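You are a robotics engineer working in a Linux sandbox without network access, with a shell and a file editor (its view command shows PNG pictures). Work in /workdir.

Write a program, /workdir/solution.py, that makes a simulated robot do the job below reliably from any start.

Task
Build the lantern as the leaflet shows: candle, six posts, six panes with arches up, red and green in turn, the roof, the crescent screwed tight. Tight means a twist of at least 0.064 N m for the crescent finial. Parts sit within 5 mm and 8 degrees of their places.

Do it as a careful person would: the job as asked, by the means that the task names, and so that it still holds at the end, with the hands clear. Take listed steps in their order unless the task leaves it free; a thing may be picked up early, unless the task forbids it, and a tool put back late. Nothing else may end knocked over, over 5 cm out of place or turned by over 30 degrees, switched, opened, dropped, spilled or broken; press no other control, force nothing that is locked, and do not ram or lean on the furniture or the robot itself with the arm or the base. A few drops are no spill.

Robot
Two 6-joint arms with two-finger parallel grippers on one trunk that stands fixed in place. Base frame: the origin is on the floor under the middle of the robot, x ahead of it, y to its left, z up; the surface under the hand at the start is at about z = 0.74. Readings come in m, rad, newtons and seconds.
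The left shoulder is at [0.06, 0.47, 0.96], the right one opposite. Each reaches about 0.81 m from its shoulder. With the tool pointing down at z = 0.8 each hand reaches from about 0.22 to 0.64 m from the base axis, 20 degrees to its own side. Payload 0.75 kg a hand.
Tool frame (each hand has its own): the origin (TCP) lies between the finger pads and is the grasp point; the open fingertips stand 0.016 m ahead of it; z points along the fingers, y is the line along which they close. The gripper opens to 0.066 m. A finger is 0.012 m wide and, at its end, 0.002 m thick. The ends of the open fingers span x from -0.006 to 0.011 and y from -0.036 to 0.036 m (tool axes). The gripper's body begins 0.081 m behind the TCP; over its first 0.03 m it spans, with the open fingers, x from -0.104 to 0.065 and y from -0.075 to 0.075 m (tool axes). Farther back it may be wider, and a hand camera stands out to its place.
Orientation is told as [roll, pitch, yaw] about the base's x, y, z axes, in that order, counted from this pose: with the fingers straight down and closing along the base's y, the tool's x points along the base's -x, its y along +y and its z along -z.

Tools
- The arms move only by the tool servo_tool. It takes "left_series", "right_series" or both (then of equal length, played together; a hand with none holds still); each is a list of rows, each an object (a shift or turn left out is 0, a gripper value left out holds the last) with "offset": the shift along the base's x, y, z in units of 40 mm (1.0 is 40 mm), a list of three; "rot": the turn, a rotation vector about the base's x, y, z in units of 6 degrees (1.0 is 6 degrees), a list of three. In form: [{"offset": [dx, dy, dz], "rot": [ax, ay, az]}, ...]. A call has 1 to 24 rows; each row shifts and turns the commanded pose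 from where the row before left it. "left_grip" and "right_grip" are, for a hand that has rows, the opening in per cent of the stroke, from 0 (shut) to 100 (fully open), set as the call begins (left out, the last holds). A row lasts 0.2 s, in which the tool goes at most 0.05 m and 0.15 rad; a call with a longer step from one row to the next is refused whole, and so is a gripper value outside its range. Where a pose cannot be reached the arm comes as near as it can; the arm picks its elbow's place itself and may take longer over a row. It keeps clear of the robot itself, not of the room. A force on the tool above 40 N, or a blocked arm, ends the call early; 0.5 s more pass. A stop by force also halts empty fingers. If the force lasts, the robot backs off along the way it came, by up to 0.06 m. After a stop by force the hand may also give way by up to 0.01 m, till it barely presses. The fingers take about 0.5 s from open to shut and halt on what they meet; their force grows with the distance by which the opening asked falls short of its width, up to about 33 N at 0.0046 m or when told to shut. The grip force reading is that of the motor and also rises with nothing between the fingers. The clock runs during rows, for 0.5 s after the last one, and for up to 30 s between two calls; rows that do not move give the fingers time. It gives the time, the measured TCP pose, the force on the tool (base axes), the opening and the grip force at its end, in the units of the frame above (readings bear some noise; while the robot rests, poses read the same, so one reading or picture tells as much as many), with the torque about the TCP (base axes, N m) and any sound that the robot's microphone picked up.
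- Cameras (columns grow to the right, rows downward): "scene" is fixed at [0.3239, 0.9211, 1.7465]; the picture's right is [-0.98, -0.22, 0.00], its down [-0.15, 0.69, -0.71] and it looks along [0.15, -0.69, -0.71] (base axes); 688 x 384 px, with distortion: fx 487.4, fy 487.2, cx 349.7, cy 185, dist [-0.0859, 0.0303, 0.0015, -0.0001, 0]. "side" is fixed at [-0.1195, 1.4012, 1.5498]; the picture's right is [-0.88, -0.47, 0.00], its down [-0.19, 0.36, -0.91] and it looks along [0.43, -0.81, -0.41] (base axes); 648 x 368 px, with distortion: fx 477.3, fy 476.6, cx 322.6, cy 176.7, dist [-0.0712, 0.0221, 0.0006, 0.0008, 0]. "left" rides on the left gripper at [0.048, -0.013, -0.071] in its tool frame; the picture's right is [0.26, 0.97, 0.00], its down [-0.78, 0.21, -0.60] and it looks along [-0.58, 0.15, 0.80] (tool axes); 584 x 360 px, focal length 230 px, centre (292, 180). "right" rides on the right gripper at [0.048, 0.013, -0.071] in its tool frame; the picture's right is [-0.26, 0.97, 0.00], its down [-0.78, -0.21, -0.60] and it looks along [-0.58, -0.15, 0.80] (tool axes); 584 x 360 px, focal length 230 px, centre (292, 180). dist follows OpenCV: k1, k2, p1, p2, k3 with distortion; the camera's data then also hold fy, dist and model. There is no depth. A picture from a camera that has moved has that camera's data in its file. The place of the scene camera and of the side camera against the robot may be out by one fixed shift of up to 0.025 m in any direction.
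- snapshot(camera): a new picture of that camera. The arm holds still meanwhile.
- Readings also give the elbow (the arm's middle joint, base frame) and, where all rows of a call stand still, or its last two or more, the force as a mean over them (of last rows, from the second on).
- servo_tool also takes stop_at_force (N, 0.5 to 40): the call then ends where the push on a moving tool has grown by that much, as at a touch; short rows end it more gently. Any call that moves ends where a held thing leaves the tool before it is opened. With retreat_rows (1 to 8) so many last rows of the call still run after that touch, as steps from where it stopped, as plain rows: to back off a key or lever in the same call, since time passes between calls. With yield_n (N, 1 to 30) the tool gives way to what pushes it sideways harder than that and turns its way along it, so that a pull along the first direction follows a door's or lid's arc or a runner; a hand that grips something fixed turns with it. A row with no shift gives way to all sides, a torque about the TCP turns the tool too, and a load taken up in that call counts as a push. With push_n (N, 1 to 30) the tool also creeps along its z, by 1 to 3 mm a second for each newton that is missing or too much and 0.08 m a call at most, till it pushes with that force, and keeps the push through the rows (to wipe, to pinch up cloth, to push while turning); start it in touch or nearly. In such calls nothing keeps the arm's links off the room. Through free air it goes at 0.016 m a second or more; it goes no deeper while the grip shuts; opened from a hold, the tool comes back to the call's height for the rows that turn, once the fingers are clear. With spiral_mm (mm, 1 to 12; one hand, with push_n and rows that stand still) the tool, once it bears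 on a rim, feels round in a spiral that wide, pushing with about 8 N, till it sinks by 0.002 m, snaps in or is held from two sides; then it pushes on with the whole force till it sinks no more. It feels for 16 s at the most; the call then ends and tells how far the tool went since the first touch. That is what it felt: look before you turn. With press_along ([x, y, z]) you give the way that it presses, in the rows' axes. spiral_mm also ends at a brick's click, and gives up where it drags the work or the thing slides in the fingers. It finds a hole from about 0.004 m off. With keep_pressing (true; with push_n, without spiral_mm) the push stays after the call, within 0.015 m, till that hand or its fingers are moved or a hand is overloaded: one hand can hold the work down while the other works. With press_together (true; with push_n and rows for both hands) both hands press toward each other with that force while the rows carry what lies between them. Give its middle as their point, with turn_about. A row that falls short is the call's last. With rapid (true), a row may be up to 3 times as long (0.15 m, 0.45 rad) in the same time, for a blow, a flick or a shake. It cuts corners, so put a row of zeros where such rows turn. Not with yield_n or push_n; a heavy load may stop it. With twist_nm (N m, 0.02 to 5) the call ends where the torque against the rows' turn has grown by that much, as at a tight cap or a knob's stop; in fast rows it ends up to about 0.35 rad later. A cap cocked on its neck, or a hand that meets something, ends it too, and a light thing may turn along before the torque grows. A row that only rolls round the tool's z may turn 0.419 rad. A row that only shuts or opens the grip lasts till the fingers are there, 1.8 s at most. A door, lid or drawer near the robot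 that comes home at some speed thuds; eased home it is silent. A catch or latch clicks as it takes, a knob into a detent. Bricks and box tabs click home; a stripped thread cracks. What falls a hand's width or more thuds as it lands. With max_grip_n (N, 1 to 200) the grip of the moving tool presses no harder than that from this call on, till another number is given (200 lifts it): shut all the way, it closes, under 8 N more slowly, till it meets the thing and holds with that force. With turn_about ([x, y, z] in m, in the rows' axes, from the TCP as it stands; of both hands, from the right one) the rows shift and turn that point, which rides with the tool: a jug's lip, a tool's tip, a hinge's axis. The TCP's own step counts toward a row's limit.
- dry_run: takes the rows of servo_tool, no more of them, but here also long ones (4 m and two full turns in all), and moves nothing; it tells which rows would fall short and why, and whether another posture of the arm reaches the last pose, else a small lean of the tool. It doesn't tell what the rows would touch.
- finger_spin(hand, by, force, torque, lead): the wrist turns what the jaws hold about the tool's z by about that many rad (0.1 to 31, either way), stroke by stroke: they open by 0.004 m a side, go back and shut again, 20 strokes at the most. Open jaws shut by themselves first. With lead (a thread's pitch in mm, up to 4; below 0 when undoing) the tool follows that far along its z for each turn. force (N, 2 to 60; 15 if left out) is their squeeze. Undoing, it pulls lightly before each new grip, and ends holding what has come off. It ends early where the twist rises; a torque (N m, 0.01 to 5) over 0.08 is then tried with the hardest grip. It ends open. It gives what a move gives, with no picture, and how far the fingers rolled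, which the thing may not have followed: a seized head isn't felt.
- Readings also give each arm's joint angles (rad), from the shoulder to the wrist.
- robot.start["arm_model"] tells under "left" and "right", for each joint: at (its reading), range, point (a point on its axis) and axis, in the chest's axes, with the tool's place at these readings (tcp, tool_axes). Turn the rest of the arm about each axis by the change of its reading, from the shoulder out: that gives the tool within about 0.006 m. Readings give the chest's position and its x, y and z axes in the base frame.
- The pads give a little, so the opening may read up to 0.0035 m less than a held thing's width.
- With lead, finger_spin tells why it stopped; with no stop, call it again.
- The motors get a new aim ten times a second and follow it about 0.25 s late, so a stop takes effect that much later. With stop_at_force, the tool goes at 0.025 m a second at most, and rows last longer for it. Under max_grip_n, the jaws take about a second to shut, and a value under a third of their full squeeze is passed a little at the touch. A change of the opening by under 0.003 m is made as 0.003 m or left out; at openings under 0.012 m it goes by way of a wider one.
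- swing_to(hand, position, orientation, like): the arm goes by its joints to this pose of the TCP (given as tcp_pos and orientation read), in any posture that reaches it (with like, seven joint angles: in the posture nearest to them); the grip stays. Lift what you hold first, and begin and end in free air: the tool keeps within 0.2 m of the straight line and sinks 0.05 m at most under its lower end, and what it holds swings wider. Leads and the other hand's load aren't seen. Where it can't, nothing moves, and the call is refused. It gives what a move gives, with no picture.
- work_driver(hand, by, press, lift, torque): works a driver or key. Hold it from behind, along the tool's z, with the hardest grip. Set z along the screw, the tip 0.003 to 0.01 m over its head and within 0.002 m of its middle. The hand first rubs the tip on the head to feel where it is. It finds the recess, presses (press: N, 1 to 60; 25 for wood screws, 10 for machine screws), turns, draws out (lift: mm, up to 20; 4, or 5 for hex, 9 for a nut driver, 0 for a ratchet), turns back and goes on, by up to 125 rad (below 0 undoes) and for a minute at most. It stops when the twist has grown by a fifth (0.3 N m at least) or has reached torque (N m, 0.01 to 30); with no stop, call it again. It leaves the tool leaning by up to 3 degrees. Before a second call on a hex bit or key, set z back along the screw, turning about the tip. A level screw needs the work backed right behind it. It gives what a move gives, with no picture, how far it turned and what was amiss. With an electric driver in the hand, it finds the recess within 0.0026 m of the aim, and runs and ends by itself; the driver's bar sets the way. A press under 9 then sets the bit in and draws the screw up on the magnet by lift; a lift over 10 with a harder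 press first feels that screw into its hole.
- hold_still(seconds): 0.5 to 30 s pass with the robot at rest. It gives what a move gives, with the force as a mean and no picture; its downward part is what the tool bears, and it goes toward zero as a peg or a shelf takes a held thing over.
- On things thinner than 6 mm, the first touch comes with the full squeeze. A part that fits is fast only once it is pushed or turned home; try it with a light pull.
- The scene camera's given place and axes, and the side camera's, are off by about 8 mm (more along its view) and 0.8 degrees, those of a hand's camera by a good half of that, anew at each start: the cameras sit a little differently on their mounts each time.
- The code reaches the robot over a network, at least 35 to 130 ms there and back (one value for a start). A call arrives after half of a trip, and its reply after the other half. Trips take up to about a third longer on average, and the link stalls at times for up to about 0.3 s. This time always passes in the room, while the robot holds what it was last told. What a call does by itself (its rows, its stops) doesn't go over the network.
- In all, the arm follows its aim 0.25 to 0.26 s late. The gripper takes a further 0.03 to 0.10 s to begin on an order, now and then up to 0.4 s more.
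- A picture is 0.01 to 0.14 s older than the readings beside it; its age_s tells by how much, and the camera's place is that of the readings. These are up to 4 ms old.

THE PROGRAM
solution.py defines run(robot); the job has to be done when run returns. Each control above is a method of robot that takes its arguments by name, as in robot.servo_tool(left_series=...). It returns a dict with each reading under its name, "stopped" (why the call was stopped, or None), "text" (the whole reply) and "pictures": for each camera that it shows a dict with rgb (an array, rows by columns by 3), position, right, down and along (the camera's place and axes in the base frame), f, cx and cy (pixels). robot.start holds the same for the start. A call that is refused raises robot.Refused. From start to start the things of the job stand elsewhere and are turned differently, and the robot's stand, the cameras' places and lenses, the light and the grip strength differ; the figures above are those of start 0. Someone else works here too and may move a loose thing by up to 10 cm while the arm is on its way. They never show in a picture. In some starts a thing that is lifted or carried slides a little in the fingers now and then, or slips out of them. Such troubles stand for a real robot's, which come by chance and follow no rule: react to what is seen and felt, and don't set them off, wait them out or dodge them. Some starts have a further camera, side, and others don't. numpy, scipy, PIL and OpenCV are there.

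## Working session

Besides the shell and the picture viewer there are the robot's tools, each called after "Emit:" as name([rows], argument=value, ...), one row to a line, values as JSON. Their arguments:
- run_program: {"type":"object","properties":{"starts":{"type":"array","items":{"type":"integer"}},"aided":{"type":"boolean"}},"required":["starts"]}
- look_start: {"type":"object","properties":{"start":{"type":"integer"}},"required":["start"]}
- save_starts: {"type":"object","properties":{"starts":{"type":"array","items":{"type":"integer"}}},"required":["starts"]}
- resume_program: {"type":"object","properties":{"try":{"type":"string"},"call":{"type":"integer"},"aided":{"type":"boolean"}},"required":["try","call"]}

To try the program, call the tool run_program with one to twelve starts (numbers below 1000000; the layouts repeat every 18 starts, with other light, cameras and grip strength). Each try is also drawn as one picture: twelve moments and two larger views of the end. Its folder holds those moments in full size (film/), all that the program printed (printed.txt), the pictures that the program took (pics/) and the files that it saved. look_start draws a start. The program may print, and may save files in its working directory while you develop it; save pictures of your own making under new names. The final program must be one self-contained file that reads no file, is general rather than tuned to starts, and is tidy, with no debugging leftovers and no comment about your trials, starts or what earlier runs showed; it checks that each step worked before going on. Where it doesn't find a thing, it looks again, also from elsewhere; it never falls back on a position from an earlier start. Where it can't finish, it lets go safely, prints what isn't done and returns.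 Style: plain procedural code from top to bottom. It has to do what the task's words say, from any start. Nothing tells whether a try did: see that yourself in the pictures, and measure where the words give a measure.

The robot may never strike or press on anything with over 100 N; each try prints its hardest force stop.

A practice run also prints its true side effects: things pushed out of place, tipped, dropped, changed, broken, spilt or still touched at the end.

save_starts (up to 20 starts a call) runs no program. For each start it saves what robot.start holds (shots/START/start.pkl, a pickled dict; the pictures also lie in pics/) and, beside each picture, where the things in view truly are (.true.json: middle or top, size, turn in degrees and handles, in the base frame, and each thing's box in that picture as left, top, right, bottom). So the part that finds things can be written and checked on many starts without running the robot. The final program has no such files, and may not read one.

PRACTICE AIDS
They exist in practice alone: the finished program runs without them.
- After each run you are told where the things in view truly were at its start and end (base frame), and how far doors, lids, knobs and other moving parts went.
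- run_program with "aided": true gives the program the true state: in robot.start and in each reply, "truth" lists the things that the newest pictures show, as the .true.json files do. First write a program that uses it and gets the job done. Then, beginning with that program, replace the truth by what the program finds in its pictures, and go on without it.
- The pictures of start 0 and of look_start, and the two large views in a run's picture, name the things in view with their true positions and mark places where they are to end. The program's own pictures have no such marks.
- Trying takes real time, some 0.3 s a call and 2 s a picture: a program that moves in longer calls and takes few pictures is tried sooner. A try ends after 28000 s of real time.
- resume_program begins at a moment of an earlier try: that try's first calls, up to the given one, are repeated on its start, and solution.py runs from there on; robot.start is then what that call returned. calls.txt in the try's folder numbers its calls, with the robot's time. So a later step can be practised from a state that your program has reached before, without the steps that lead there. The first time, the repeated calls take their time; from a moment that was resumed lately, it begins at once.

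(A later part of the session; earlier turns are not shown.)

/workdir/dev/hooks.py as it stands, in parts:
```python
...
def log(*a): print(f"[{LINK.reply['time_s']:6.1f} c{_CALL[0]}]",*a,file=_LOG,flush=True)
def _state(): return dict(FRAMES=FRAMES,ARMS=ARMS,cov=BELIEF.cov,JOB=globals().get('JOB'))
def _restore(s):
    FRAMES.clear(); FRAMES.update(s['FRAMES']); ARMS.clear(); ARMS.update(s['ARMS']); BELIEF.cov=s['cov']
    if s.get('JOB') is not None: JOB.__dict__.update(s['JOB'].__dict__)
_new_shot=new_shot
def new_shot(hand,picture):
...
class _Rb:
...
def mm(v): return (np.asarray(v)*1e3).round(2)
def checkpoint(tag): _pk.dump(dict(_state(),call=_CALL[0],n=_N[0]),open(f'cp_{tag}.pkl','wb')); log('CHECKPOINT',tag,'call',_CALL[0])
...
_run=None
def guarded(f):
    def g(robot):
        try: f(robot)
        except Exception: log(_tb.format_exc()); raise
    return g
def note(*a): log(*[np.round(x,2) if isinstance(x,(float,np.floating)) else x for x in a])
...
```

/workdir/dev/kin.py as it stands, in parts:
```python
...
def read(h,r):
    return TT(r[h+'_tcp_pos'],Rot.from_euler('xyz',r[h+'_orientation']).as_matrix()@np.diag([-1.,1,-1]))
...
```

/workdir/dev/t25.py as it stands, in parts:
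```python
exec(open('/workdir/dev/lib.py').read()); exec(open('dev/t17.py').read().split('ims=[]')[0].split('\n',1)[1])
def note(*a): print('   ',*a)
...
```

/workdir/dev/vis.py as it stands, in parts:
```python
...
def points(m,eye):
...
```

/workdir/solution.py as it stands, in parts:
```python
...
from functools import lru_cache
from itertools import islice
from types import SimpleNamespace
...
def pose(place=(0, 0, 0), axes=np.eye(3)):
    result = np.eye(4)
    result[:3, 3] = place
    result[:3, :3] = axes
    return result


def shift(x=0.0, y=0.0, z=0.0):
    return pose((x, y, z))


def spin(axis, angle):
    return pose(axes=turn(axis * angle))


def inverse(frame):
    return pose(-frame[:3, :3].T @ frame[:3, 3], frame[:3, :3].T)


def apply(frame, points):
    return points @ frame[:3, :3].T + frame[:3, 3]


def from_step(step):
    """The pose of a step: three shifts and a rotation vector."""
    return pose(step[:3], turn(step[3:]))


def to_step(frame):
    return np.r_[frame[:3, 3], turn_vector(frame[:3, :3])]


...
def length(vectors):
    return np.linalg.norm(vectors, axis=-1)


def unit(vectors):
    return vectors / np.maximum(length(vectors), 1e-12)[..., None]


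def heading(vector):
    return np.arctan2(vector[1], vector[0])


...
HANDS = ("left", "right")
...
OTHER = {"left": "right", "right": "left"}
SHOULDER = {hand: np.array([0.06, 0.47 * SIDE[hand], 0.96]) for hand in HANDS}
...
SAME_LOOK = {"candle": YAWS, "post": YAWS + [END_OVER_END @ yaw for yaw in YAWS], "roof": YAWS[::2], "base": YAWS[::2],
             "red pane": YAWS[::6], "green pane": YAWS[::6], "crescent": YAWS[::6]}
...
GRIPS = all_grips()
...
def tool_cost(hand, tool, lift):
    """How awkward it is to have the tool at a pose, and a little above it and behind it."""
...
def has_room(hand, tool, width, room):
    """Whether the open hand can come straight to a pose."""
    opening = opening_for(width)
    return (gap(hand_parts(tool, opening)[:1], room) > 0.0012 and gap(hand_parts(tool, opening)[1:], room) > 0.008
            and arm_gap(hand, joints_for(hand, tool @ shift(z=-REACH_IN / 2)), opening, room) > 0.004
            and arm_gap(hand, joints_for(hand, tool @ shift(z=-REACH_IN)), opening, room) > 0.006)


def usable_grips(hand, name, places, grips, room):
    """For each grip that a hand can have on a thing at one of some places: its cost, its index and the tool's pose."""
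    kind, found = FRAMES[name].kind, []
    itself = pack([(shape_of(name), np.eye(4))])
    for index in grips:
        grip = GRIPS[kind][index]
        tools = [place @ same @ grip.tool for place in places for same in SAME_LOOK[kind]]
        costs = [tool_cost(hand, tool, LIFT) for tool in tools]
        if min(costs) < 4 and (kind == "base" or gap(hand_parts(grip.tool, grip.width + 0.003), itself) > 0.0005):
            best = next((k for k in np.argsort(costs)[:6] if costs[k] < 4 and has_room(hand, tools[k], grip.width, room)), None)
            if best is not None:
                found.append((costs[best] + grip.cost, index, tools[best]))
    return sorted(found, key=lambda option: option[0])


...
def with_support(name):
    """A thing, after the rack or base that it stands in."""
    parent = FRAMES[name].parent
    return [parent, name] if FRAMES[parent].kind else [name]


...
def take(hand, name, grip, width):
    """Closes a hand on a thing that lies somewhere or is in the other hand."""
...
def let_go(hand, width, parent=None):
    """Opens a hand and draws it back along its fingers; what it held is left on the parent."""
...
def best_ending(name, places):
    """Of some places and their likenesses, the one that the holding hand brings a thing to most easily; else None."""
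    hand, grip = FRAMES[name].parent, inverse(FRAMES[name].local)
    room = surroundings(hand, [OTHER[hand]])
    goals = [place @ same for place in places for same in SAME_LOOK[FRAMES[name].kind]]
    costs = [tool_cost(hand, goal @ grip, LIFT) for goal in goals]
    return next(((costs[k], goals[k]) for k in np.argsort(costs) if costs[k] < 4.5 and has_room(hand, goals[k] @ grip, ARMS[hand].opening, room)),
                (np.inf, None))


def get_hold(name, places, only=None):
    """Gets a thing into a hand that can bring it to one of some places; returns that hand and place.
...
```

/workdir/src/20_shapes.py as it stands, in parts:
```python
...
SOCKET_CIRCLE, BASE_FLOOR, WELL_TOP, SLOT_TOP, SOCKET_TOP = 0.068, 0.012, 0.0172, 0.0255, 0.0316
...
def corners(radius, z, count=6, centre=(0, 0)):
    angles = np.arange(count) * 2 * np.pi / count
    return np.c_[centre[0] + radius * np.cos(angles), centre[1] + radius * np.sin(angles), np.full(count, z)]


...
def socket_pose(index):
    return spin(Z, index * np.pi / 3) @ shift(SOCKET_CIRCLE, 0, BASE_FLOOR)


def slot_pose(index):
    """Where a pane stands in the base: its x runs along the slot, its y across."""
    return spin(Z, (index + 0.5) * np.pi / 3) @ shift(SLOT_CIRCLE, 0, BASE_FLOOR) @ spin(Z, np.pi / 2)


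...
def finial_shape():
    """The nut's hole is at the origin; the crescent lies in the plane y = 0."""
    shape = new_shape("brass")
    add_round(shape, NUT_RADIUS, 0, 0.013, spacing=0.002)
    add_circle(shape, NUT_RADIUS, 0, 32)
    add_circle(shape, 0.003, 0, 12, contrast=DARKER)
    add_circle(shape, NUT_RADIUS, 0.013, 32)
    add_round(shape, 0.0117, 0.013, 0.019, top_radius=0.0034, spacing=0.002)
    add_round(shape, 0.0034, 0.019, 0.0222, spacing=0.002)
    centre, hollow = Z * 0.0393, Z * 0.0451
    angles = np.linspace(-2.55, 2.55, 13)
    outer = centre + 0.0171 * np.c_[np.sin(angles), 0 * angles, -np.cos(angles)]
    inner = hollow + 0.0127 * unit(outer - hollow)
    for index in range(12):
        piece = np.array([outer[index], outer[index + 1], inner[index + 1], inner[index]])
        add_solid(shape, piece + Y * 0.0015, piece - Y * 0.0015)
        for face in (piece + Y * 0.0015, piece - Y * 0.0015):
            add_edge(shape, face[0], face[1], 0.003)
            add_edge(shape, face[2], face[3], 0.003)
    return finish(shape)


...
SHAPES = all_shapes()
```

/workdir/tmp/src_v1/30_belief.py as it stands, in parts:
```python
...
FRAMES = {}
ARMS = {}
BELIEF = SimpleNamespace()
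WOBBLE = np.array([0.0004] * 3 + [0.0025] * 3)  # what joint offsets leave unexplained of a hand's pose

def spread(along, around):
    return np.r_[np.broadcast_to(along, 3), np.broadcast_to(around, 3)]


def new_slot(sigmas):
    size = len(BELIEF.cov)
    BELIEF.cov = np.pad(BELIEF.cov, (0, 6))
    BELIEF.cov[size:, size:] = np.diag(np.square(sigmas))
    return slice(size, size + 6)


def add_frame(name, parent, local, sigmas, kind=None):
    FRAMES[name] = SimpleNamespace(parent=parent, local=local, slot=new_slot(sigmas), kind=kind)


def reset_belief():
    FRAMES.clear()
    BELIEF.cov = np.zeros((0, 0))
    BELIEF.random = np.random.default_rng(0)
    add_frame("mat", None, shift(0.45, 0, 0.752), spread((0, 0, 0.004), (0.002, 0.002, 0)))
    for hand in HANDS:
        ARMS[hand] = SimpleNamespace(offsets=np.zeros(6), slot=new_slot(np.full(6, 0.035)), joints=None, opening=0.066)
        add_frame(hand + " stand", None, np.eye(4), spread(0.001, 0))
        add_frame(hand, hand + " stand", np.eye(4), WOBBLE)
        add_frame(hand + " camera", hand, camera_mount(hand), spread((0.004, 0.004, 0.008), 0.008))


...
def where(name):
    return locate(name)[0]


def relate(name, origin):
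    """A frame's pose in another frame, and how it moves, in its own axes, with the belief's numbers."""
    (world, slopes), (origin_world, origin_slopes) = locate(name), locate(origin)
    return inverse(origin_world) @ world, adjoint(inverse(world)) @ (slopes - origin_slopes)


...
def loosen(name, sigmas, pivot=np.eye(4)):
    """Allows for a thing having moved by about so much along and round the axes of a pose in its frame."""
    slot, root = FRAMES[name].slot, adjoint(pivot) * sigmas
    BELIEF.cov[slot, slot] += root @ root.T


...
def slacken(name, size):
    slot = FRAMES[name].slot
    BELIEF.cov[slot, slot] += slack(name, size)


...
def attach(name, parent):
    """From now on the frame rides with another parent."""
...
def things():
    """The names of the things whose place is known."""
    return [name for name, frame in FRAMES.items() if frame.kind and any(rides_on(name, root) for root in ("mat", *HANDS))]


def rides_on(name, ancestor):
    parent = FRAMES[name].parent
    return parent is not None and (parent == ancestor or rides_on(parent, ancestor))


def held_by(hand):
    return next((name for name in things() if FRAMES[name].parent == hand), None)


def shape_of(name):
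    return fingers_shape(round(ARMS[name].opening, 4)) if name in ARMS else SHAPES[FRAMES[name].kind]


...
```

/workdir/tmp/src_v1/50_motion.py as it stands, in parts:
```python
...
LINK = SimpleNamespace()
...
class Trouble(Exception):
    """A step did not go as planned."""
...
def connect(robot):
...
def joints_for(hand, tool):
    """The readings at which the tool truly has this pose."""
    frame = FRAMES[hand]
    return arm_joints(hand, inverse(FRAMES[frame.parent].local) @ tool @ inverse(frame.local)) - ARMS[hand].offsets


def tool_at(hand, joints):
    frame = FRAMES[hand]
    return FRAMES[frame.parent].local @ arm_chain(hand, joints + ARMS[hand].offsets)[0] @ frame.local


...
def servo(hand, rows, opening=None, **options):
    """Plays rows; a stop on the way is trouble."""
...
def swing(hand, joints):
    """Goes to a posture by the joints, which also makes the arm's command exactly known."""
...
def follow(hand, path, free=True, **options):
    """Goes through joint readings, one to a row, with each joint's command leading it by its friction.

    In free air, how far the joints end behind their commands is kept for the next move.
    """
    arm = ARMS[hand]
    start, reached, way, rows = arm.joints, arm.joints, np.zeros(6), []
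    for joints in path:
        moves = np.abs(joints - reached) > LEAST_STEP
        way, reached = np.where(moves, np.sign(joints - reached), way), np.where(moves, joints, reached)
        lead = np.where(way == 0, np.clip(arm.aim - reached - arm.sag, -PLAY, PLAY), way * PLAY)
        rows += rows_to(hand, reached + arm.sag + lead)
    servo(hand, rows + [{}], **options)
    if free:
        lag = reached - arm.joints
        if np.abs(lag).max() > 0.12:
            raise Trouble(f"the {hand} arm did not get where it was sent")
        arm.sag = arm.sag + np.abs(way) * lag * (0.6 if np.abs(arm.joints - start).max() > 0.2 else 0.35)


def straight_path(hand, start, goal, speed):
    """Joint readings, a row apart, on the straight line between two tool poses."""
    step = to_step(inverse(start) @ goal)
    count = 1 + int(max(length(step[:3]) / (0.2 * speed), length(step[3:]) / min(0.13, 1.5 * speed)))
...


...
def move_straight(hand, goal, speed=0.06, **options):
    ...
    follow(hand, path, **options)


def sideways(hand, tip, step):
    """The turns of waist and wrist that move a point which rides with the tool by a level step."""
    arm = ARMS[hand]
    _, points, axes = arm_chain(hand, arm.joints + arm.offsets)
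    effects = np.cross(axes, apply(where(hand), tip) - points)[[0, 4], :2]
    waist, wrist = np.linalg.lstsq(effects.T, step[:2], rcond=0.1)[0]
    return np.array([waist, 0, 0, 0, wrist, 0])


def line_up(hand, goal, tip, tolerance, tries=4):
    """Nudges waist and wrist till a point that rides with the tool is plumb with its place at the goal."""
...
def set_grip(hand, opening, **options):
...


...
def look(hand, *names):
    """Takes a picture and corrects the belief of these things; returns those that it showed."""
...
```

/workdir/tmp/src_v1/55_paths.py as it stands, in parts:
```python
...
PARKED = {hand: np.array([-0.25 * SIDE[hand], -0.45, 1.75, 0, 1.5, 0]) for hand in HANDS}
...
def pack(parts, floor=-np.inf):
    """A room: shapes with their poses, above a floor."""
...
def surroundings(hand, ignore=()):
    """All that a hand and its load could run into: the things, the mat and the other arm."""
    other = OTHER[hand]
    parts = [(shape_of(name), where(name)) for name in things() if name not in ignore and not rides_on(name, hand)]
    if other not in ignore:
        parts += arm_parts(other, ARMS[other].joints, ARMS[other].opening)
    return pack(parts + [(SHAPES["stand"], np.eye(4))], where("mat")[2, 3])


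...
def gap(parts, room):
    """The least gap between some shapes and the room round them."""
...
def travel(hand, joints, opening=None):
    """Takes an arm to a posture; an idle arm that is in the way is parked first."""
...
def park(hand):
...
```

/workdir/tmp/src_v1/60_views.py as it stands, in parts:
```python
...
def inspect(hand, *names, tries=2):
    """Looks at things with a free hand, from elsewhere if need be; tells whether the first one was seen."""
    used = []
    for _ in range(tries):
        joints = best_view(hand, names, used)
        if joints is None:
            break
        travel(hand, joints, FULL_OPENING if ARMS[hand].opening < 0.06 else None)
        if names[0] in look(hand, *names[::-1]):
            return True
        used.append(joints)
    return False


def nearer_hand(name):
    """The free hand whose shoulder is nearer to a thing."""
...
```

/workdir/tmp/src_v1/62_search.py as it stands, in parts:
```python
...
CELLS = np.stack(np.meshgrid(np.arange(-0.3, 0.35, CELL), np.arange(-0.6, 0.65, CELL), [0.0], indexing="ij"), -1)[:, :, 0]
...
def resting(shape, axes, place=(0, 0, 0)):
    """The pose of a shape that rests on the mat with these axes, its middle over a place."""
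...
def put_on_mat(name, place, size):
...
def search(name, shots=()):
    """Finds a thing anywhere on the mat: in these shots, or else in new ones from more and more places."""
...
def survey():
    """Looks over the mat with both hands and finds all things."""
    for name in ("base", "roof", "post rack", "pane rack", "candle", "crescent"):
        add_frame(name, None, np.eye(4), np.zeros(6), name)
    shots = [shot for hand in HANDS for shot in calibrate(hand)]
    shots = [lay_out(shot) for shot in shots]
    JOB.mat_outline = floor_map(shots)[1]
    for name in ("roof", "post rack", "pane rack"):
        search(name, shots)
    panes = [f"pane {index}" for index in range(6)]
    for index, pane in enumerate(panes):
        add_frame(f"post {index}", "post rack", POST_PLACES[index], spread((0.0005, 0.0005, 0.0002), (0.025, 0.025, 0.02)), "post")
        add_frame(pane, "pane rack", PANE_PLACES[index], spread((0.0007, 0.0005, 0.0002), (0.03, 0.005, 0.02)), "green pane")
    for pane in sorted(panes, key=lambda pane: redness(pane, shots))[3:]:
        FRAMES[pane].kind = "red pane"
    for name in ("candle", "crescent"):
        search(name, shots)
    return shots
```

```bash
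cd /workdir; sed -i 's/np.linspace(-2.55, 2.55, 13)/np.linspace(-2.5, 2.5, 13)/' src/20_shapes.py
python3 - <<'E'
def sub(p,*pairs):
    s=open(p).read()
    for a,b in zip(pairs[::2],pairs[1::2]):
        assert s.count(a)==1,(p,a,s.count(a)); s=s.replace(a,b)
    open(p,'w').write(s)
open('dev/ed.py','w').write('''def sub(p,*pairs):
    import glob
    p=glob.glob('/workdir/src/'+p+'*.py')[0] if p[0].isdigit() else p
    s=open(p).read()
    for a,b in zip(pairs[::2],pairs[1::2]):
        assert s.count(a)==1,(p,a,s.count(a)); s=s.replace(a,b)
    open(p,'w').write(s)
def redef(p,name,new):
    """replace a top-level function"""
    import glob,re
    p=glob.glob('/workdir/src/'+p+'*.py')[0]; s=open(p).read()
    m=re.search(r'^def '+name+r'\\(.*?(?=^\\S|\\Z)',s[:],re.S|re.M); a=m.start()
    m2=re.search(r'^[^\\s)]',s[a+4:].split('\\n',1)[1],re.M); b=len(s) if m2 is None else a+4+len(s[a+4:].split('\\n',1)[0])+1+m2.start()
    open(p,'w').write(s[:a]+(new.strip('\\n')+'\\n\\n\\n' if new.strip() else '')+s[b:])
''')
sub('src/30_belief.py',"BELIEF = SimpleNamespace()\n","BELIEF = SimpleNamespace()\n",
'''    BELIEF.random = np.random.default_rng(0)
''','''    BELIEF.random = np.random.default_rng(0)
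    BELIEF.mat_outline = None
''',
"slot=new_slot(sigmas), kind=kind)","slot=new_slot(sigmas), kind=kind, home=(parent, local))")
sub('src/62_search.py',"JOB.mat_outline","BELIEF.mat_outline",
'''    for name in ("candle", "crescent"):
        search(name, shots)
    return shots
''','''    for name in ("candle", "crescent"):
        search(name, shots)


def find(name):
    """Takes a close look at a thing that should stand still; if it is not there, searches for it."""
    for size in (0.001, 0.006, None, None):
        loose = next((other for other in FRAMES if FRAMES[other].parent in ("mat", None) and (other == name or rides_on(name, other))))
        if size is None or FRAMES[loose].parent is None:
            search(loose)
        else:
            slacken(name, size)
        seen = inspect(nearer_hand(name), name, *with_support(name)[:-1])
        if name in seen:
            return
        if loose in seen and size != 0.001:
            FRAMES[name].parent = None
    raise Trouble(f"the {FRAMES[name].kind} cannot be seen well")


''')
sub('src/55_paths.py','''    return pack(parts + [(SHAPES["stand"], np.eye(4))], where("mat")[2, 3])''','''    if BELIEF.mat_outline is not None:
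        right, left = sorted(sorted(BELIEF.mat_outline, key=lambda corner: corner[0])[2:], key=lambda corner: corner[1])
        parts.append((SHAPES["leaflet"], where("mat") @ shift(*(left + right) / 2) @ spin(Z, heading(left - right) - np.pi / 2)))
    return pack(parts + [(SHAPES["stand"], np.eye(4))], where("mat")[2, 3])''')
sub('src/60_views.py','''    """Looks at things with a free hand, from elsewhere if need be; tells whether the first one was seen."""
    used = []''','''    """Looks at things with a free hand, from elsewhere till the first one shows; returns those that were seen."""
    used, seen = [], set()''','''        if names[0] in look(hand, *names[::-1]):
            return True
        used.append(joints)
    return False''','''        seen.update(look(hand, *names[::-1]))
        if names[0] in seen:
            break
        used.append(joints)
    return seen''')
sub('src/50_motion.py','''    servo(hand, rows + [{}], **options)
''','''    arm.sent = reached
    servo(hand, rows + [{}], **options)
''','''def sideways(''','''def push_to(hand, goal, speed=0.03):
    """Takes the command straight on to a pose, from where it was last sent, whatever the tool may touch."""
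    follow(hand, straight_path(hand, tool_at(hand, ARMS[hand].sent), goal, speed), free=False)


def relax(hand):
    """Takes the command back to where the arm is, so that it presses on nothing."""
    follow(hand, [ARMS[hand].joints], free=False)


def sideways(''')
E
cat > src/80_steps.py <<'E'
# ---------------------------------------------------------------- putting the parts together

RIM = {"candle": WELL_TOP - BASE_FLOOR, "post": SOCKET_TOP - BASE_FLOOR, "roof": 0.012}  # how deep a part sinks into its seat
ROOF_SEAT = shift(z=0.115)
PANE_LEAN = 0.05
# The path of a pane's foot over the wall of its slot: across the slot, and above its floor.
PANE_SWEEP = [(0.003, 0.0145), (0.001, 0.0115), (-0.001, 0.01), (-0.003, 0.009), (-0.005, 0.008), (-0.007, 0.0075)]


def tool_for(name, support, place):
    """The tool's pose that brings what it holds to a place on a support."""
    return where(support) @ place @ inverse(FRAMES[name].local)


def off_seat(name, support, seat):
    """How far a thing is from a seat, along the seat's axes."""
    return (inverse(seat) @ relate(name, support)[0])[:3, 3]


def is_seated(name, support, seat):
    """Whether a thing, or one of its likenesses, sits in a seat."""
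    kind = FRAMES[name].kind
    steps = np.array([to_step(inverse(seat) @ relate(name, support)[0] @ same) for same in SAME_LOOK[kind]])
    if kind in ("post", "candle", "crescent"):
        steps[:, 5] *= 0.1
    step = steps[length(steps[:, 3:]).argmin()]
    note("seat", name, mm(step))
    return FRAMES[name].parent == support and length(step[:3]) < 0.0035 and length(step[3:]) < 0.11


def watch(name, support):
    """Looks with both cameras at a held thing near its support, from elsewhere if need be."""
    hand = FRAMES[name].parent
    seen = {*look(hand, support, name), *look(OTHER[hand], support, name)}
    for size in (0.002, 0.006):
        for missing in {name, support} - seen:
            slacken(missing, size)
            seen |= inspect(OTHER[hand], missing, *{name, support} - {missing})
    if {name, support} - seen:
        raise Trouble(f"the {FRAMES[name].kind} cannot be seen over the {support}")


def bring_over(name, support, place):
    """Carries a held thing to a place over its support, and the other hand to where it sees both."""
    hand = FRAMES[name].parent
    travel(hand, joints_for(hand, tool_for(name, support, place)))
    slacken(name, 0.0007)
    look(hand, support, name)
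    inspect(OTHER[hand], name, support)


def hover(name, support, place, tolerance):
    hand = FRAMES[name].parent
    move_straight(hand, tool_for(name, support, place))
    watch(name, support)
    line_up(hand, tool_for(name, support, place), FRAMES[name].local[:3, 3], tolerance, 3)


def lower_in(name, support, seat):
    """Lowers a held thing straight into its seat; tells whether it went past the rim."""
    hand, rim = FRAMES[name].parent, RIM[FRAMES[name].kind]
    hover(name, support, shift(z=rim + 0.005) @ seat, 0.0006)
    note("hover", name, mm(off_seat(name, support, seat)))
    for height in (max(rim - 0.008, 0.001), 0.0):
        push_to(hand, tool_for(name, support, shift(z=height) @ seat))
        note("  down", mm(off_seat(name, support, seat)), LINK.reply[hand + "_ft_force"])
        if off_seat(name, support, seat)[2] > height + 0.0045:
            return False
    return True


def slide_in(name, seat, side):
    """Draws a held pane's foot over the wall of its slot till it drops in; tells whether it did."""
    def tool(across, height, lean=PANE_LEAN):
        return tool_for(name, "base", seat @ shift(0, side * across, height) @ spin(X, side * lean))

    hand = FRAMES[name].parent
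    hover(name, "base", seat @ shift(0, side * 0.012, 0.024) @ spin(X, side * PANE_LEAN), 0.001)
    note("hover", name, side, mm(off_seat(name, "base", seat)))
    for across, height in PANE_SWEEP:
        push_to(hand, tool(across, height), 0.025 if across > 0.002 else 0.008)
        _, across, height = off_seat(name, "base", seat) * (1, side, 1)
        note("  sweep", mm(off_seat(name, "base", seat)), LINK.reply[hand + "_ft_force"])
        if height < 0.012 or across < -0.0018:
            break
    for height in (0.008, 0.003):
        push_to(hand, tool(across / 2, height, 0), 0.012)
        note("  down", mm(off_seat(name, "base", seat)), LINK.reply[hand + "_ft_force"])
    return off_seat(name, "base", seat)[2] < 0.008


def release(name, support):
    """Lets go of a thing on its support and looks how it stands."""
    hand = FRAMES[name].parent
    relax(hand)
    let_go(hand, ARMS[hand].opening + 0.0013, support)
    loosen(name, spread((0.001, 0.001, 0.003), 0.02))
    slacken("base", 0.0005)
    seen = look(OTHER[hand], support, name) + look(hand, support, name)
    if name not in seen:
        find(name)


def install(name, seat):
    """Puts a candle, post, pane or roof into its seat in the base."""
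    kind = FRAMES[name].kind
    hand, goal = get_hold(name, [where("base") @ seat])
    goal = inverse(where("base")) @ goal
    side = np.sign(goal[:3, 1] @ goal[:3, 3])
    note("install", name, hand, joints_for(hand, tool_for(name, "base", goal)))
    for attempt in range(4):
        if kind in RIM:
            above = shift(z=RIM[kind] + 0.018) @ goal
        else:
            above = goal @ shift(0, side * 0.017, 0.031) @ spin(X, side * PANE_LEAN)
        if attempt:
            move_straight(hand, shift(z=0.014) @ where(hand), 0.04)
            slacken(name, 0.001)
            move_straight(hand, tool_for(name, "base", above))
        else:
            bring_over(name, "base", above)
        if lower_in(name, "base", goal) if kind in RIM else slide_in(name, goal, side):
            break
        side = -side
    else:
        move_straight(hand, shift(z=0.014) @ where(hand), 0.04)
        raise Trouble(f"the {kind} does not go into its seat")
    release(name, "base")
    if not is_seated(name, "base", seat):
        raise Trouble(f"the {kind} does not sit right")


# ---------------------------------------------------------------- making room


def within_mat(points):
    """How far inside the mat's outline the outermost of some points lies, all in the mat's frame."""
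    outline = BELIEF.mat_outline
    inward = unit(np.roll(outline, -2, axis=0) + np.roll(outline, -3, axis=0) - outline - np.roll(outline, -1, axis=0))
    return ((points[:, None, :2] - outline) * inward).sum(-1).min()


def on_mat(*ignore):
    """The things on the mat, in its frame, but for these and what rides on them."""
    return pack([(shape_of(name), relate(name, "mat")[0]) for name in things()
                 if rides_on(name, "mat") and not any(name == other or rides_on(name, other) for other in ignore)])


def building_place():
    """Where on the mat the base is best built on: near enough for the left hand to come straight down on the roof."""
    here, room, options = FRAMES["base"].local, on_mat("base", "crescent"), []
    shoulders = [apply(inverse(where("mat")), SHOULDER[hand])[:2] for hand in HANDS]
    for x in np.arange(-0.25, 0.15, 0.006):
        for y in np.arange(-0.1, 0.3, 0.006):
            left, right = length(shoulders - np.array([x, y]))
            options += [(4 * max(left, 0.505) + right + 0.01 * abs(yaw), shift(x, y) @ pose(axes=here[:3, :3]) @ spin(Z, yaw))
                        for yaw in (-0.4, -0.2, 0, 0.2, 0.4)]
    for _, place in sorted(options, key=lambda option: option[0]):
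        if (within_mat(apply(place, corners(0.094, 0))) > -0.012
                and all(gap([(SHAPES["base"], on_way)], room) > 0.01 for on_way in way_to(place)[::-1])):
            return place
    return here


def way_to(place):
    """The base's poses on the mat, on its straight way to a place."""
    here = FRAMES["base"].local
    return [here @ from_step(part * to_step(inverse(here) @ place)) for part in np.linspace(0.15, 1, 10)]


def free_places(name, keep_clear=()):
    """Poses in which a thing can rest on the mat, well away from other things and some more points."""
    shape, local = shape_of(name), FRAMES[name].home[1]
    taken = np.vstack([on_mat(name).cloud, *keep_clear])[:, :2]
    spots = CELLS[::7, ::7].reshape(-1, 3)
    spots = [spot for spot in spots if within_mat(spot[None]) > shape.radius + 0.005]
    shoulder = apply(inverse(where("mat")), SHOULDER["right"])
    spots.sort(key=lambda spot: max(length((spot - shoulder)[:2]), 0.45) - 4 * min(length(taken - spot[:2]).min() - shape.radius, 0.07))
    return [where("mat") @ resting(shape, spin(Z, yaw) @ local, spot) for spot in spots[:3] for yaw in np.arange(6) * np.pi / 3]


def set_down(name, places):
    """Puts a thing at one of some places on the mat."""
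    hand, goal = get_hold(name, places, alike=False)
    grip = inverse(FRAMES[name].local)
    travel(hand, joints_for(hand, shift(z=0.025) @ goal @ grip))
    move_straight(hand, shift(z=0.008) @ goal @ grip)
    push_to(hand, shift(z=-0.001) @ goal @ grip)
    relax(hand)
    let_go(hand, ARMS[hand].opening + 0.0013, "mat")
    put_on_mat(name, inverse(where("mat")) @ goal, 0.003)
    find(name)


def move_base():
    """Draws the base to where both hands can work on it; the crescent is first put out of its way."""
    find("base")
    place = building_place()
    note("building place", mm((where("mat") @ place)[:3, 3]), [round(length((where("mat") @ place)[:2, 3] - SHOULDER[h][:2]), 3) for h in HANDS])
    if length(place[:3, 3] - FRAMES["base"].local[:3, 3]) < 0.012:
        return
    swept = [apply(on_way, SHAPES["base"].cloud) for on_way in way_to(place)]
    lying = apply(FRAMES["crescent"].local, SHAPES["crescent"].centre)
    if length((np.vstack(swept) - lying)[:, :2]).min() < 0.045 or length(lying - place[:3, 3]) < 0.15:
        FRAMES["crescent"].home = ("mat", FRAMES["crescent"].local)
        set_down("crescent", free_places("crescent", swept))
        find("base")
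    options = []
    for hand in HANDS:
        room = surroundings(hand, ["base", OTHER[hand]])
        for grip, same in product(GRIPS["base"], SAME_LOOK["base"]):
            tools = [frame @ same @ grip.tool for frame in (where("base"), where("mat") @ place)]
            pull = unit(tools[1][:3, 3] - tools[0][:3, 3]) @ unit(tools[0][:3, 3] - where("base")[:3, 3])
            cost = sum(tool_cost(hand, tool, 0.01) for tool in tools) - pull
            if cost < 5 and all(has_room(hand, tool, grip.width, room) for tool in tools):
                options.append((cost, hand, same @ grip.tool, grip.width))
    if not options:
        raise Trouble("no grip on the base is within reach")
    _, hand, grip, width = min(options, key=lambda option: option[0])
    note("base grip", hand, _, joints_for(hand, where("base") @ grip))
    take(hand, "base", grip, width)
    goal = where("mat") @ place @ inverse(FRAMES["base"].local)
    push_to(hand, shift(z=0.008) @ where(hand))
    note("lifted", mm(where("base")[:3, 3]), LINK.reply[hand + "_ft_force"])
    push_to(hand, shift(z=0.008) @ goal, 0.05)
    note("drawn", mm(to_step(inverse(goal) @ where(hand))), LINK.reply[hand + "_ft_force"])
    push_to(hand, goal)
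    relax(hand)
    let_go(hand, width, "mat")
    put_on_mat("base", resting(SHAPES["base"], spin(Z, heading(FRAMES["base"].local[:3, 0])), FRAMES["base"].local[:3, 3]), 0.004)
    look(hand, "base")
    find("base")
    note("base at", mm(to_step(inverse(place) @ FRAMES["base"].local)))
    if length(place[:3, 3] - FRAMES["base"].local[:3, 3]) > 0.015:
        raise Trouble("the base did not come along")


E
cat > src/90_run.py <<'E'
# ---------------------------------------------------------------- the job


def recover():
    """After trouble: finds out what the hands still hold, and takes them clear of what they touch."""
    for hand in HANDS:
        name, arm = held_by(hand), ARMS[hand]
        if name:
            set_grip(hand, 0)
            if arm.opening < 0.0007:
                note("LOST", name)
                attach(name, "mat")
                FRAMES[name].parent = None
            else:
                slacken(name, 0.002)


def attempt(step, *arguments):
    """Does a step, and tries it again after trouble."""
    for remaining in (3, 2, 1, 0):
        try:
            return step(*arguments)
        except Trouble as trouble:
            note("TROUBLE", step.__name__, trouble)
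            if not remaining:
                raise
            recover()


def farthest_first(seats, hand):
    return sorted(range(6), key=lambda index: -length((where("base") @ seats(index))[:3, 3] - SHOULDER[hand]))


def next_of(kind):
    """The loose part of a kind that stands nearest to the base."""
    return min((name for name in things() if FRAMES[name].kind == kind and FRAMES[name].parent != "base"),
               key=lambda name: length(relate(name, "base")[0][:3, 3]))


def build():
    for hand in HANDS:
        swing(hand, PARKED[hand])
    survey()
    checkpoint("survey")
    attempt(install, "candle", shift(z=BASE_FLOOR))
    checkpoint("candle")
    attempt(move_base)
    checkpoint("base")
    for index in farthest_first(socket_pose, "left"):
        attempt(install, next_of("post"), socket_pose(index))
    checkpoint("posts")
    first = farthest_first(socket_pose, "right")[0]
    for step, kind in zip((-1, 0, 1, -2, -3, 2), 3 * ("red pane", "green pane")):
        attempt(install, next_of(kind), slot_pose(first + step))
    checkpoint("panes")
    attempt(install, "roof", ROOF_SEAT)
    checkpoint("roof")


def run(robot):
    connect(robot)
    build()
    for hand in HANDS:
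        park(hand)
E
python3 - <<'E'
exec(open('/workdir/dev/ed.py').read())
sub('10',"from itertools import islice","from itertools import islice, product")
sub('65','''def usable_grips(hand, name, places, grips, room):''','''def likenesses(name, places):
    """The places, and the other poses there in which a thing would look the same."""
    return [place @ same for place in places for same in SAME_LOOK[FRAMES[name].kind]]


def usable_grips(hand, name, places, grips, room):''',"tools = [place @ same @ grip.tool for place in places for same in SAME_LOOK[kind]]","tools = [place @ grip.tool for place in likenesses(name, places)]")
sub('70',"    goals = [place @ same for place in places for same in SAME_LOOK[FRAMES[name].kind]]\n","    goals = likenesses(name, places)\n")
sub('80',", alike=False","")
sub('dev/hooks.py',"cov=BELIEF.cov,JOB=globals().get('JOB'))","cov=BELIEF.cov,outline=BELIEF.mat_outline)",
"    if s.get('JOB') is not None: JOB.__dict__.update(s['JOB'].__dict__)\n","    BELIEF.mat_outline=s.get('outline')\n")
sub('dev/lib.py',"    if s.get('JOB') is not None: JOB.__dict__.update(s['JOB'].__dict__)\n","    BELIEF.mat_outline=s.get('outline')\n")
open('/workdir/dev/full.py','w').write('''_run=run
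def run(robot): _run(_Rb(robot))
run=guarded(run)
''')
E
python3 dev/build.py hooks full; python3 -m pyflakes solution.py 2>&1 | head
```

```text
python3.13: No module named pyflakes
```

Emit:
run_program(starts=[0,3,10,17])

```text
start 0: the program crashed; ended at 68 s after 34 calls; force stops 0; side effects: none; picture: runs/024_start0/film.png
truly, at the start (base frame, m): lantern base middle [0.56, 0.064, 0.768], turned -80.0 degrees; battery candle middle [0.387, 0.159, 0.785], turned -122.0 degrees; brass post middle [0.406, 0.338, 0.817], turned -91.0 degrees; red pane middle [0.435, -0.15, 0.816], turned -91.0 degrees; brass post middle [0.406, 0.278, 0.817], turned -91.0 degrees; green pane middle [0.51, -0.15, 0.816], turned -91.0 degrees; brass post middle [0.405, 0.218, 0.817], turned -91.0 degrees; red pane middle [0.585, -0.151, 0.816], turned -91.0 degrees; brass post middle [0.466, 0.337, 0.817], turned -91.0 degrees; green pane middle [0.434, -0.235, 0.816], turned -91.0 degrees; brass post middle [0.466, 0.277, 0.817], turned -91.0 degrees; red pane middle [0.509, -0.235, 0.816], turned -91.0 degrees; brass post middle [0.465, 0.217, 0.817], turned -91.0 degrees; green pane middle [0.584, -0.236, 0.816], turned -91.0 degrees; lantern roof middle [0.611, 0.302, 0.796], turned 69.0 degrees; crescent finial middle [0.411, -0.042, 0.761], turned -140.0 degrees
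truly, at the end (base frame, m): lantern base middle [0.56, 0.064, 0.768], turned -80.0 degrees; battery candle middle [0.387, 0.159, 0.785], turned -122.0 degrees; brass post middle [0.406, 0.338, 0.817], turned -91.0 degrees; red pane middle [0.435, -0.15, 0.816], turned -91.0 degrees; brass post middle [0.406, 0.278, 0.817], turned -91.0 degrees; green pane middle [0.51, -0.15, 0.816], turned -91.0 degrees; brass post middle [0.405, 0.218, 0.817], turned -91.0 degrees; red pane middle [0.585, -0.151, 0.816], turned -91.0 degrees; brass post middle [0.466, 0.337, 0.817], turned -91.0 degrees; green pane middle [0.434, -0.235, 0.816], turned -91.0 degrees; brass post middle [0.466, 0.277, 0.817], turned -91.0 degrees; red pane middle [0.509, -0.235, 0.816], turned -91.0 degrees; brass post middle [0.465, 0.217, 0.817], turned -91.0 degrees; green pane middle [0.584, -0.236, 0.816], turned -91.0 degrees; lantern roof middle [0.611, 0.302, 0.796], turned 69.0 degrees; crescent finial middle [0.411, -0.042, 0.761], turned -140.0 degrees
Traceback (most recent call last):
  File "solution.py", line 1985, in g
    try: f(robot)
         ~^^^^^^^
  File "solution.py", line 2003, in run
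    def run(robot): _run(_Rb(robot))
                    ~~~~^^^^^^^^^^^^
  File "solution.py", line 1923, in run
    build()
    ~~~~~^^
  File "solution.py", line 1906, in build
    attempt(install, "candle", shift(z=BASE_FLOOR))
    ~~~~~~~^^^^^^^^^^^^^^^^^^^^^^^^^^^^^^^^^^^^^^^^
  File "solution.py", line 1883, in attempt
    return step(*arguments)
  File "solution.py", line 1731, in install
    hand, goal = get_hold(name, [where("base") @ seat])
                 ~~~~~~~~^^^^^^^^^^^^^^^^^^^^^^^^^^^^^^
  File "solution.py", line 1612, in get_hold
    find(name)
    ~~~~^^^^^^
  File "solution.py", line 1379, in find
    search(loose)
    ~~~~~~^^^^^^^
  File "solution.py", line 1348, in search
    worth, _, place = detect(kind, shots)
                      ~~~~~~^^^^^^^^^^^^^
  File "solution.py", line 1269, in detect
    shape, floor, best = SHAPES[kind], floor_map(shots)[0], (0, None, None)
                         ~~~~~~^^^^^^
KeyError: None

start 3: the program crashed; ended at 67 s after 34 calls; force stops 0; side effects: none; picture: runs/024_start3/film.png
truly, at the start (base frame, m): lantern base middle [0.483, -0.008, 0.768], turned -91.0 degrees; battery candle middle [0.309, 0.048, 0.785], turned 37.0 degrees; brass post middle [0.312, 0.284, 0.817], turned -91.0 degrees; red pane middle [0.339, -0.203, 0.816], turned -91.0 degrees; brass post middle [0.311, 0.224, 0.817], turned -91.0 degrees; green pane middle [0.414, -0.204, 0.816], turned -91.0 degrees; brass post middle [0.31, 0.164, 0.817], turned -91.0 degrees; red pane middle [0.489, -0.205, 0.816], turned -91.0 degrees; brass post middle [0.372, 0.284, 0.817], turned -91.0 degrees; green pane middle [0.338, -0.288, 0.816], turned -91.0 degrees; brass post middle [0.371, 0.224, 0.817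], turned -91.0 degrees; red pane middle [0.413, -0.289, 0.816], turned -91.0 degrees; brass post middle [0.37, 0.164, 0.817], turned -91.0 degrees; green pane middle [0.488, -0.29, 0.816], turned -91.0 degrees; lantern roof middle [0.544, 0.173, 0.796], turned -180.0 degrees; crescent finial middle [0.412, -0.135, 0.761], turned 14.0 degrees
truly, at the end (base frame, m): lantern base middle [0.483, -0.008, 0.768], turned -91.0 degrees; battery candle middle [0.309, 0.048, 0.785], turned 37.0 degrees; brass post middle [0.312, 0.284, 0.817], turned -91.0 degrees; red pane middle [0.339, -0.203, 0.816], turned -91.0 degrees; brass post middle [0.311, 0.224, 0.817], turned -91.0 degrees; green pane middle [0.414, -0.204, 0.816], turned -91.0 degrees; brass post middle [0.31, 0.164, 0.817], turned -91.0 degrees; red pane middle [0.489, -0.205, 0.816], turned -91.0 degrees; brass post middle [0.372, 0.284, 0.817], turned -91.0 degrees; green pane middle [0.338, -0.288, 0.816], turned -91.0 degrees; brass post middle [0.371, 0.224, 0.817], turned -91.0 degrees; red pane middle [0.413, -0.289, 0.816], turned -91.0 degrees; brass post middle [0.37, 0.164, 0.817], turned -91.0 degrees; green pane middle [0.488, -0.29, 0.816], turned -91.0 degrees; lantern roof middle [0.544, 0.173, 0.796], turned -180.0 degrees; crescent finial middle [0.412, -0.135, 0.761], turned 14.0 degrees
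Traceback (most recent call last):
  File "solution.py", line 1985, in g
    try: f(robot)
         ~^^^^^^^
  File "solution.py", line 2003, in run
    def run(robot): _run(_Rb(robot))
                    ~~~~^^^^^^^^^^^^
  File "solution.py", line 1923, in run
    build()
    ~~~~~^^
  File "solution.py", line 1906, in build
    attempt(install, "candle", shift(z=BASE_FLOOR))
    ~~~~~~~^^^^^^^^^^^^^^^^^^^^^^^^^^^^^^^^^^^^^^^^
  File "solution.py", line 1883, in attempt
    return step(*arguments)
  File "solution.py", line 1731, in install
    hand, goal = get_hold(name, [where("base") @ seat])
                 ~~~~~~~~^^^^^^^^^^^^^^^^^^^^^^^^^^^^^^
  File "solution.py", line 1612, in get_hold
    find(name)
    ~~~~^^^^^^
  File "solution.py", line 1379, in find
    search(loose)
    ~~~~~~^^^^^^^
  File "solution.py", line 1348, in search
    worth, _, place = detect(kind, shots)
                      ~~~~~~^^^^^^^^^^^^^
  File "solution.py", line 1269, in detect
    shape, floor, best = SHAPES[kind], floor_map(shots)[0], (0, None, None)
                         ~~~~~~^^^^^^
KeyError: None

start 10: the program crashed; ended at 108 s after 52 calls; force stops 0; side effects: none; picture: runs/024_start10/film.png
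truly, at the start (base frame, m): lantern base middle [0.49, 0.054, 0.768], turned 165.0 degrees; battery candle middle [0.273, 0.184, 0.785], turned -42.0 degrees; brass post middle [0.303, 0.385, 0.817], turned -91.0 degrees; red pane middle [0.332, -0.103, 0.816], turned -91.0 degrees; brass post middle [0.303, 0.325, 0.817], turned -91.0 degrees; green pane middle [0.407, -0.104, 0.816], turned -91.0 degrees; brass post middle [0.302, 0.265, 0.817], turned -91.0 degrees; red pane middle [0.482, -0.104, 0.816], turned -91.0 degrees; brass post middle [0.363, 0.384, 0.817], turned -91.0 degrees; green pane middle [0.331, -0.188, 0.816], turned -91.0 degrees; brass post middle [0.363, 0.324, 0.817], turned -91.0 degrees; red pane middle [0.406, -0.189, 0.816], turned -91.0 degrees; brass post middle [0.362, 0.264, 0.817], turned -91.0 degrees; green pane middle [0.481, -0.189, 0.816], turned -91.0 degrees; lantern roof middle [0.548, 0.421, 0.796], turned 17.0 degrees; crescent finial middle [0.32, 0.035, 0.779], turned -91.0 degrees
truly, at the end (base frame, m): lantern base middle [0.49, 0.054, 0.768], turned 165.0 degrees; battery candle middle [0.273, 0.184, 0.785], turned -42.0 degrees; brass post middle [0.303, 0.385, 0.817], turned -91.0 degrees; red pane middle [0.332, -0.103, 0.816], turned -91.0 degrees; brass post middle [0.303, 0.325, 0.817], turned -91.0 degrees; green pane middle [0.407, -0.104, 0.816], turned -91.0 degrees; brass post middle [0.302, 0.265, 0.817], turned -91.0 degrees; red pane middle [0.482, -0.104, 0.816], turned -91.0 degrees; brass post middle [0.363, 0.384, 0.817], turned -91.0 degrees; green pane middle [0.331, -0.188, 0.816], turned -91.0 degrees; brass post middle [0.363, 0.324, 0.817], turned -91.0 degrees; red pane middle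 [0.406, -0.189, 0.816], turned -91.0 degrees; brass post middle [0.362, 0.264, 0.817], turned -91.0 degrees; green pane middle [0.481, -0.189, 0.816], turned -91.0 degrees; lantern roof middle [0.548, 0.421, 0.796], turned 17.0 degrees; crescent finial middle [0.32, 0.035, 0.779], turned -91.0 degrees
Traceback (most recent call last):
  File "solution.py", line 1985, in g
    try: f(robot)
         ~^^^^^^^
  File "solution.py", line 2003, in run
    def run(robot): _run(_Rb(robot))
                    ~~~~^^^^^^^^^^^^
  File "solution.py", line 1923, in run
    build()
    ~~~~~^^
  File "solution.py", line 1906, in build
    attempt(install, "candle", shift(z=BASE_FLOOR))
    ~~~~~~~^^^^^^^^^^^^^^^^^^^^^^^^^^^^^^^^^^^^^^^^
  File "solution.py", line 1883, in attempt
    return step(*arguments)
  File "solution.py", line 1731, in install
    hand, goal = get_hold(name, [where("base") @ seat])
                 ~~~~~~~~^^^^^^^^^^^^^^^^^^^^^^^^^^^^^^
  File "solution.py", line 1612, in get_hold
    find(name)
    ~~~~^^^^^^
  File "solution.py", line 1379, in find
    search(loose)
    ~~~~~~^^^^^^^
  File "solution.py", line 1348, in search
    worth, _, place = detect(kind, shots)
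                      ~~~~~~^^^^^^^^^^^^^
  File "solution.py", line 1269, in detect
    shape, floor, best = SHAPES[kind], floor_map(shots)[0], (0, None, None)
                         ~~~~~~^^^^^^
KeyError: None

start 17: the program crashed; ended at 68 s after 34 calls; force stops 0; side effects: none; picture: runs/024_start17/film.png
truly, at the start (base frame, m): lantern base middle [0.589, 0.039, 0.768], turned -93.0 degrees; battery candle middle [0.365, 0.075, 0.785], turned -57.0 degrees; brass post middle [0.407, 0.321, 0.817], turned -92.0 degrees; red pane middle [0.424, -0.167, 0.816], turned -92.0 degrees; brass post middle [0.405, 0.261, 0.817], turned -92.0 degrees; green pane middle [0.499, -0.169, 0.816], turned -92.0 degrees; brass post middle [0.403, 0.201, 0.817], turned -92.0 degrees; red pane middle [0.574, -0.172, 0.816], turned -92.0 degrees; brass post middle [0.467, 0.319, 0.817], turned -92.0 degrees; green pane middle [0.421, -0.252, 0.816], turned -92.0 degrees; brass post middle [0.465, 0.259, 0.817], turned -92.0 degrees; red pane middle [0.496, -0.254, 0.816], turned -92.0 degrees; brass post middle [0.463, 0.199, 0.817], turned -92.0 degrees; green pane middle [0.571, -0.257, 0.816], turned -92.0 degrees; lantern roof middle [0.629, 0.341, 0.796], turned 2.0 degrees; crescent finial middle [0.479, -0.098, 0.761], turned 153.0 degrees
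truly, at the end (base frame, m): lantern base middle [0.589, 0.039, 0.768], turned -93.0 degrees; battery candle middle [0.365, 0.075, 0.785], turned -57.0 degrees; brass post middle [0.407, 0.321, 0.817], turned -92.0 degrees; red pane middle [0.424, -0.167, 0.816], turned -92.0 degrees; brass post middle [0.405, 0.261, 0.817], turned -92.0 degrees; green pane middle [0.499, -0.169, 0.816], turned -92.0 degrees; brass post middle [0.403, 0.201, 0.817], turned -92.0 degrees; red pane middle [0.574, -0.172, 0.816], turned -92.0 degrees; brass post middle [0.467, 0.319, 0.817], turned -92.0 degrees; green pane middle [0.421, -0.252, 0.816], turned -92.0 degrees; brass post middle [0.465, 0.259, 0.817], turned -92.0 degrees; red pane middle [0.496, -0.254, 0.816], turned -92.0 degrees; brass post middle [0.463, 0.199, 0.817], turned -92.0 degrees; green pane middle [0.571, -0.257, 0.816], turned -92.0 degrees; lantern roof middle [0.629, 0.341, 0.796], turned 2.0 degrees; crescent finial middle [0.479, -0.098, 0.761], turned 153.0 degrees
Traceback (most recent call last):
  File "solution.py", line 1985, in g
    try: f(robot)
         ~^^^^^^^
  File "solution.py", line 2003, in run
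    def run(robot): _run(_Rb(robot))
                    ~~~~^^^^^^^^^^^^
  File "solution.py", line 1923, in run
    build()
    ~~~~~^^
  File "solution.py", line 1906, in build
    attempt(install, "candle", shift(z=BASE_FLOOR))
    ~~~~~~~^^^^^^^^^^^^^^^^^^^^^^^^^^^^^^^^^^^^^^^^
  File "solution.py", line 1883, in attempt
    return step(*arguments)
  File "solution.py", line 1731, in install
    hand, goal = get_hold(name, [where("base") @ seat])
                 ~~~~~~~~^^^^^^^^^^^^^^^^^^^^^^^^^^^^^^
  File "solution.py", line 1612, in get_hold
    find(name)
    ~~~~^^^^^^
  File "solution.py", line 1379, in find
    search(loose)
    ~~~~~~^^^^^^^
  File "solution.py", line 1348, in search
    worth, _, place = detect(kind, shots)
                      ~~~~~~^^^^^^^^^^^^^
  File "solution.py", line 1269, in detect
    shape, floor, best = SHAPES[kind], floor_map(shots)[0], (0, None, None)
                         ~~~~~~^^^^^^
KeyError: None
```

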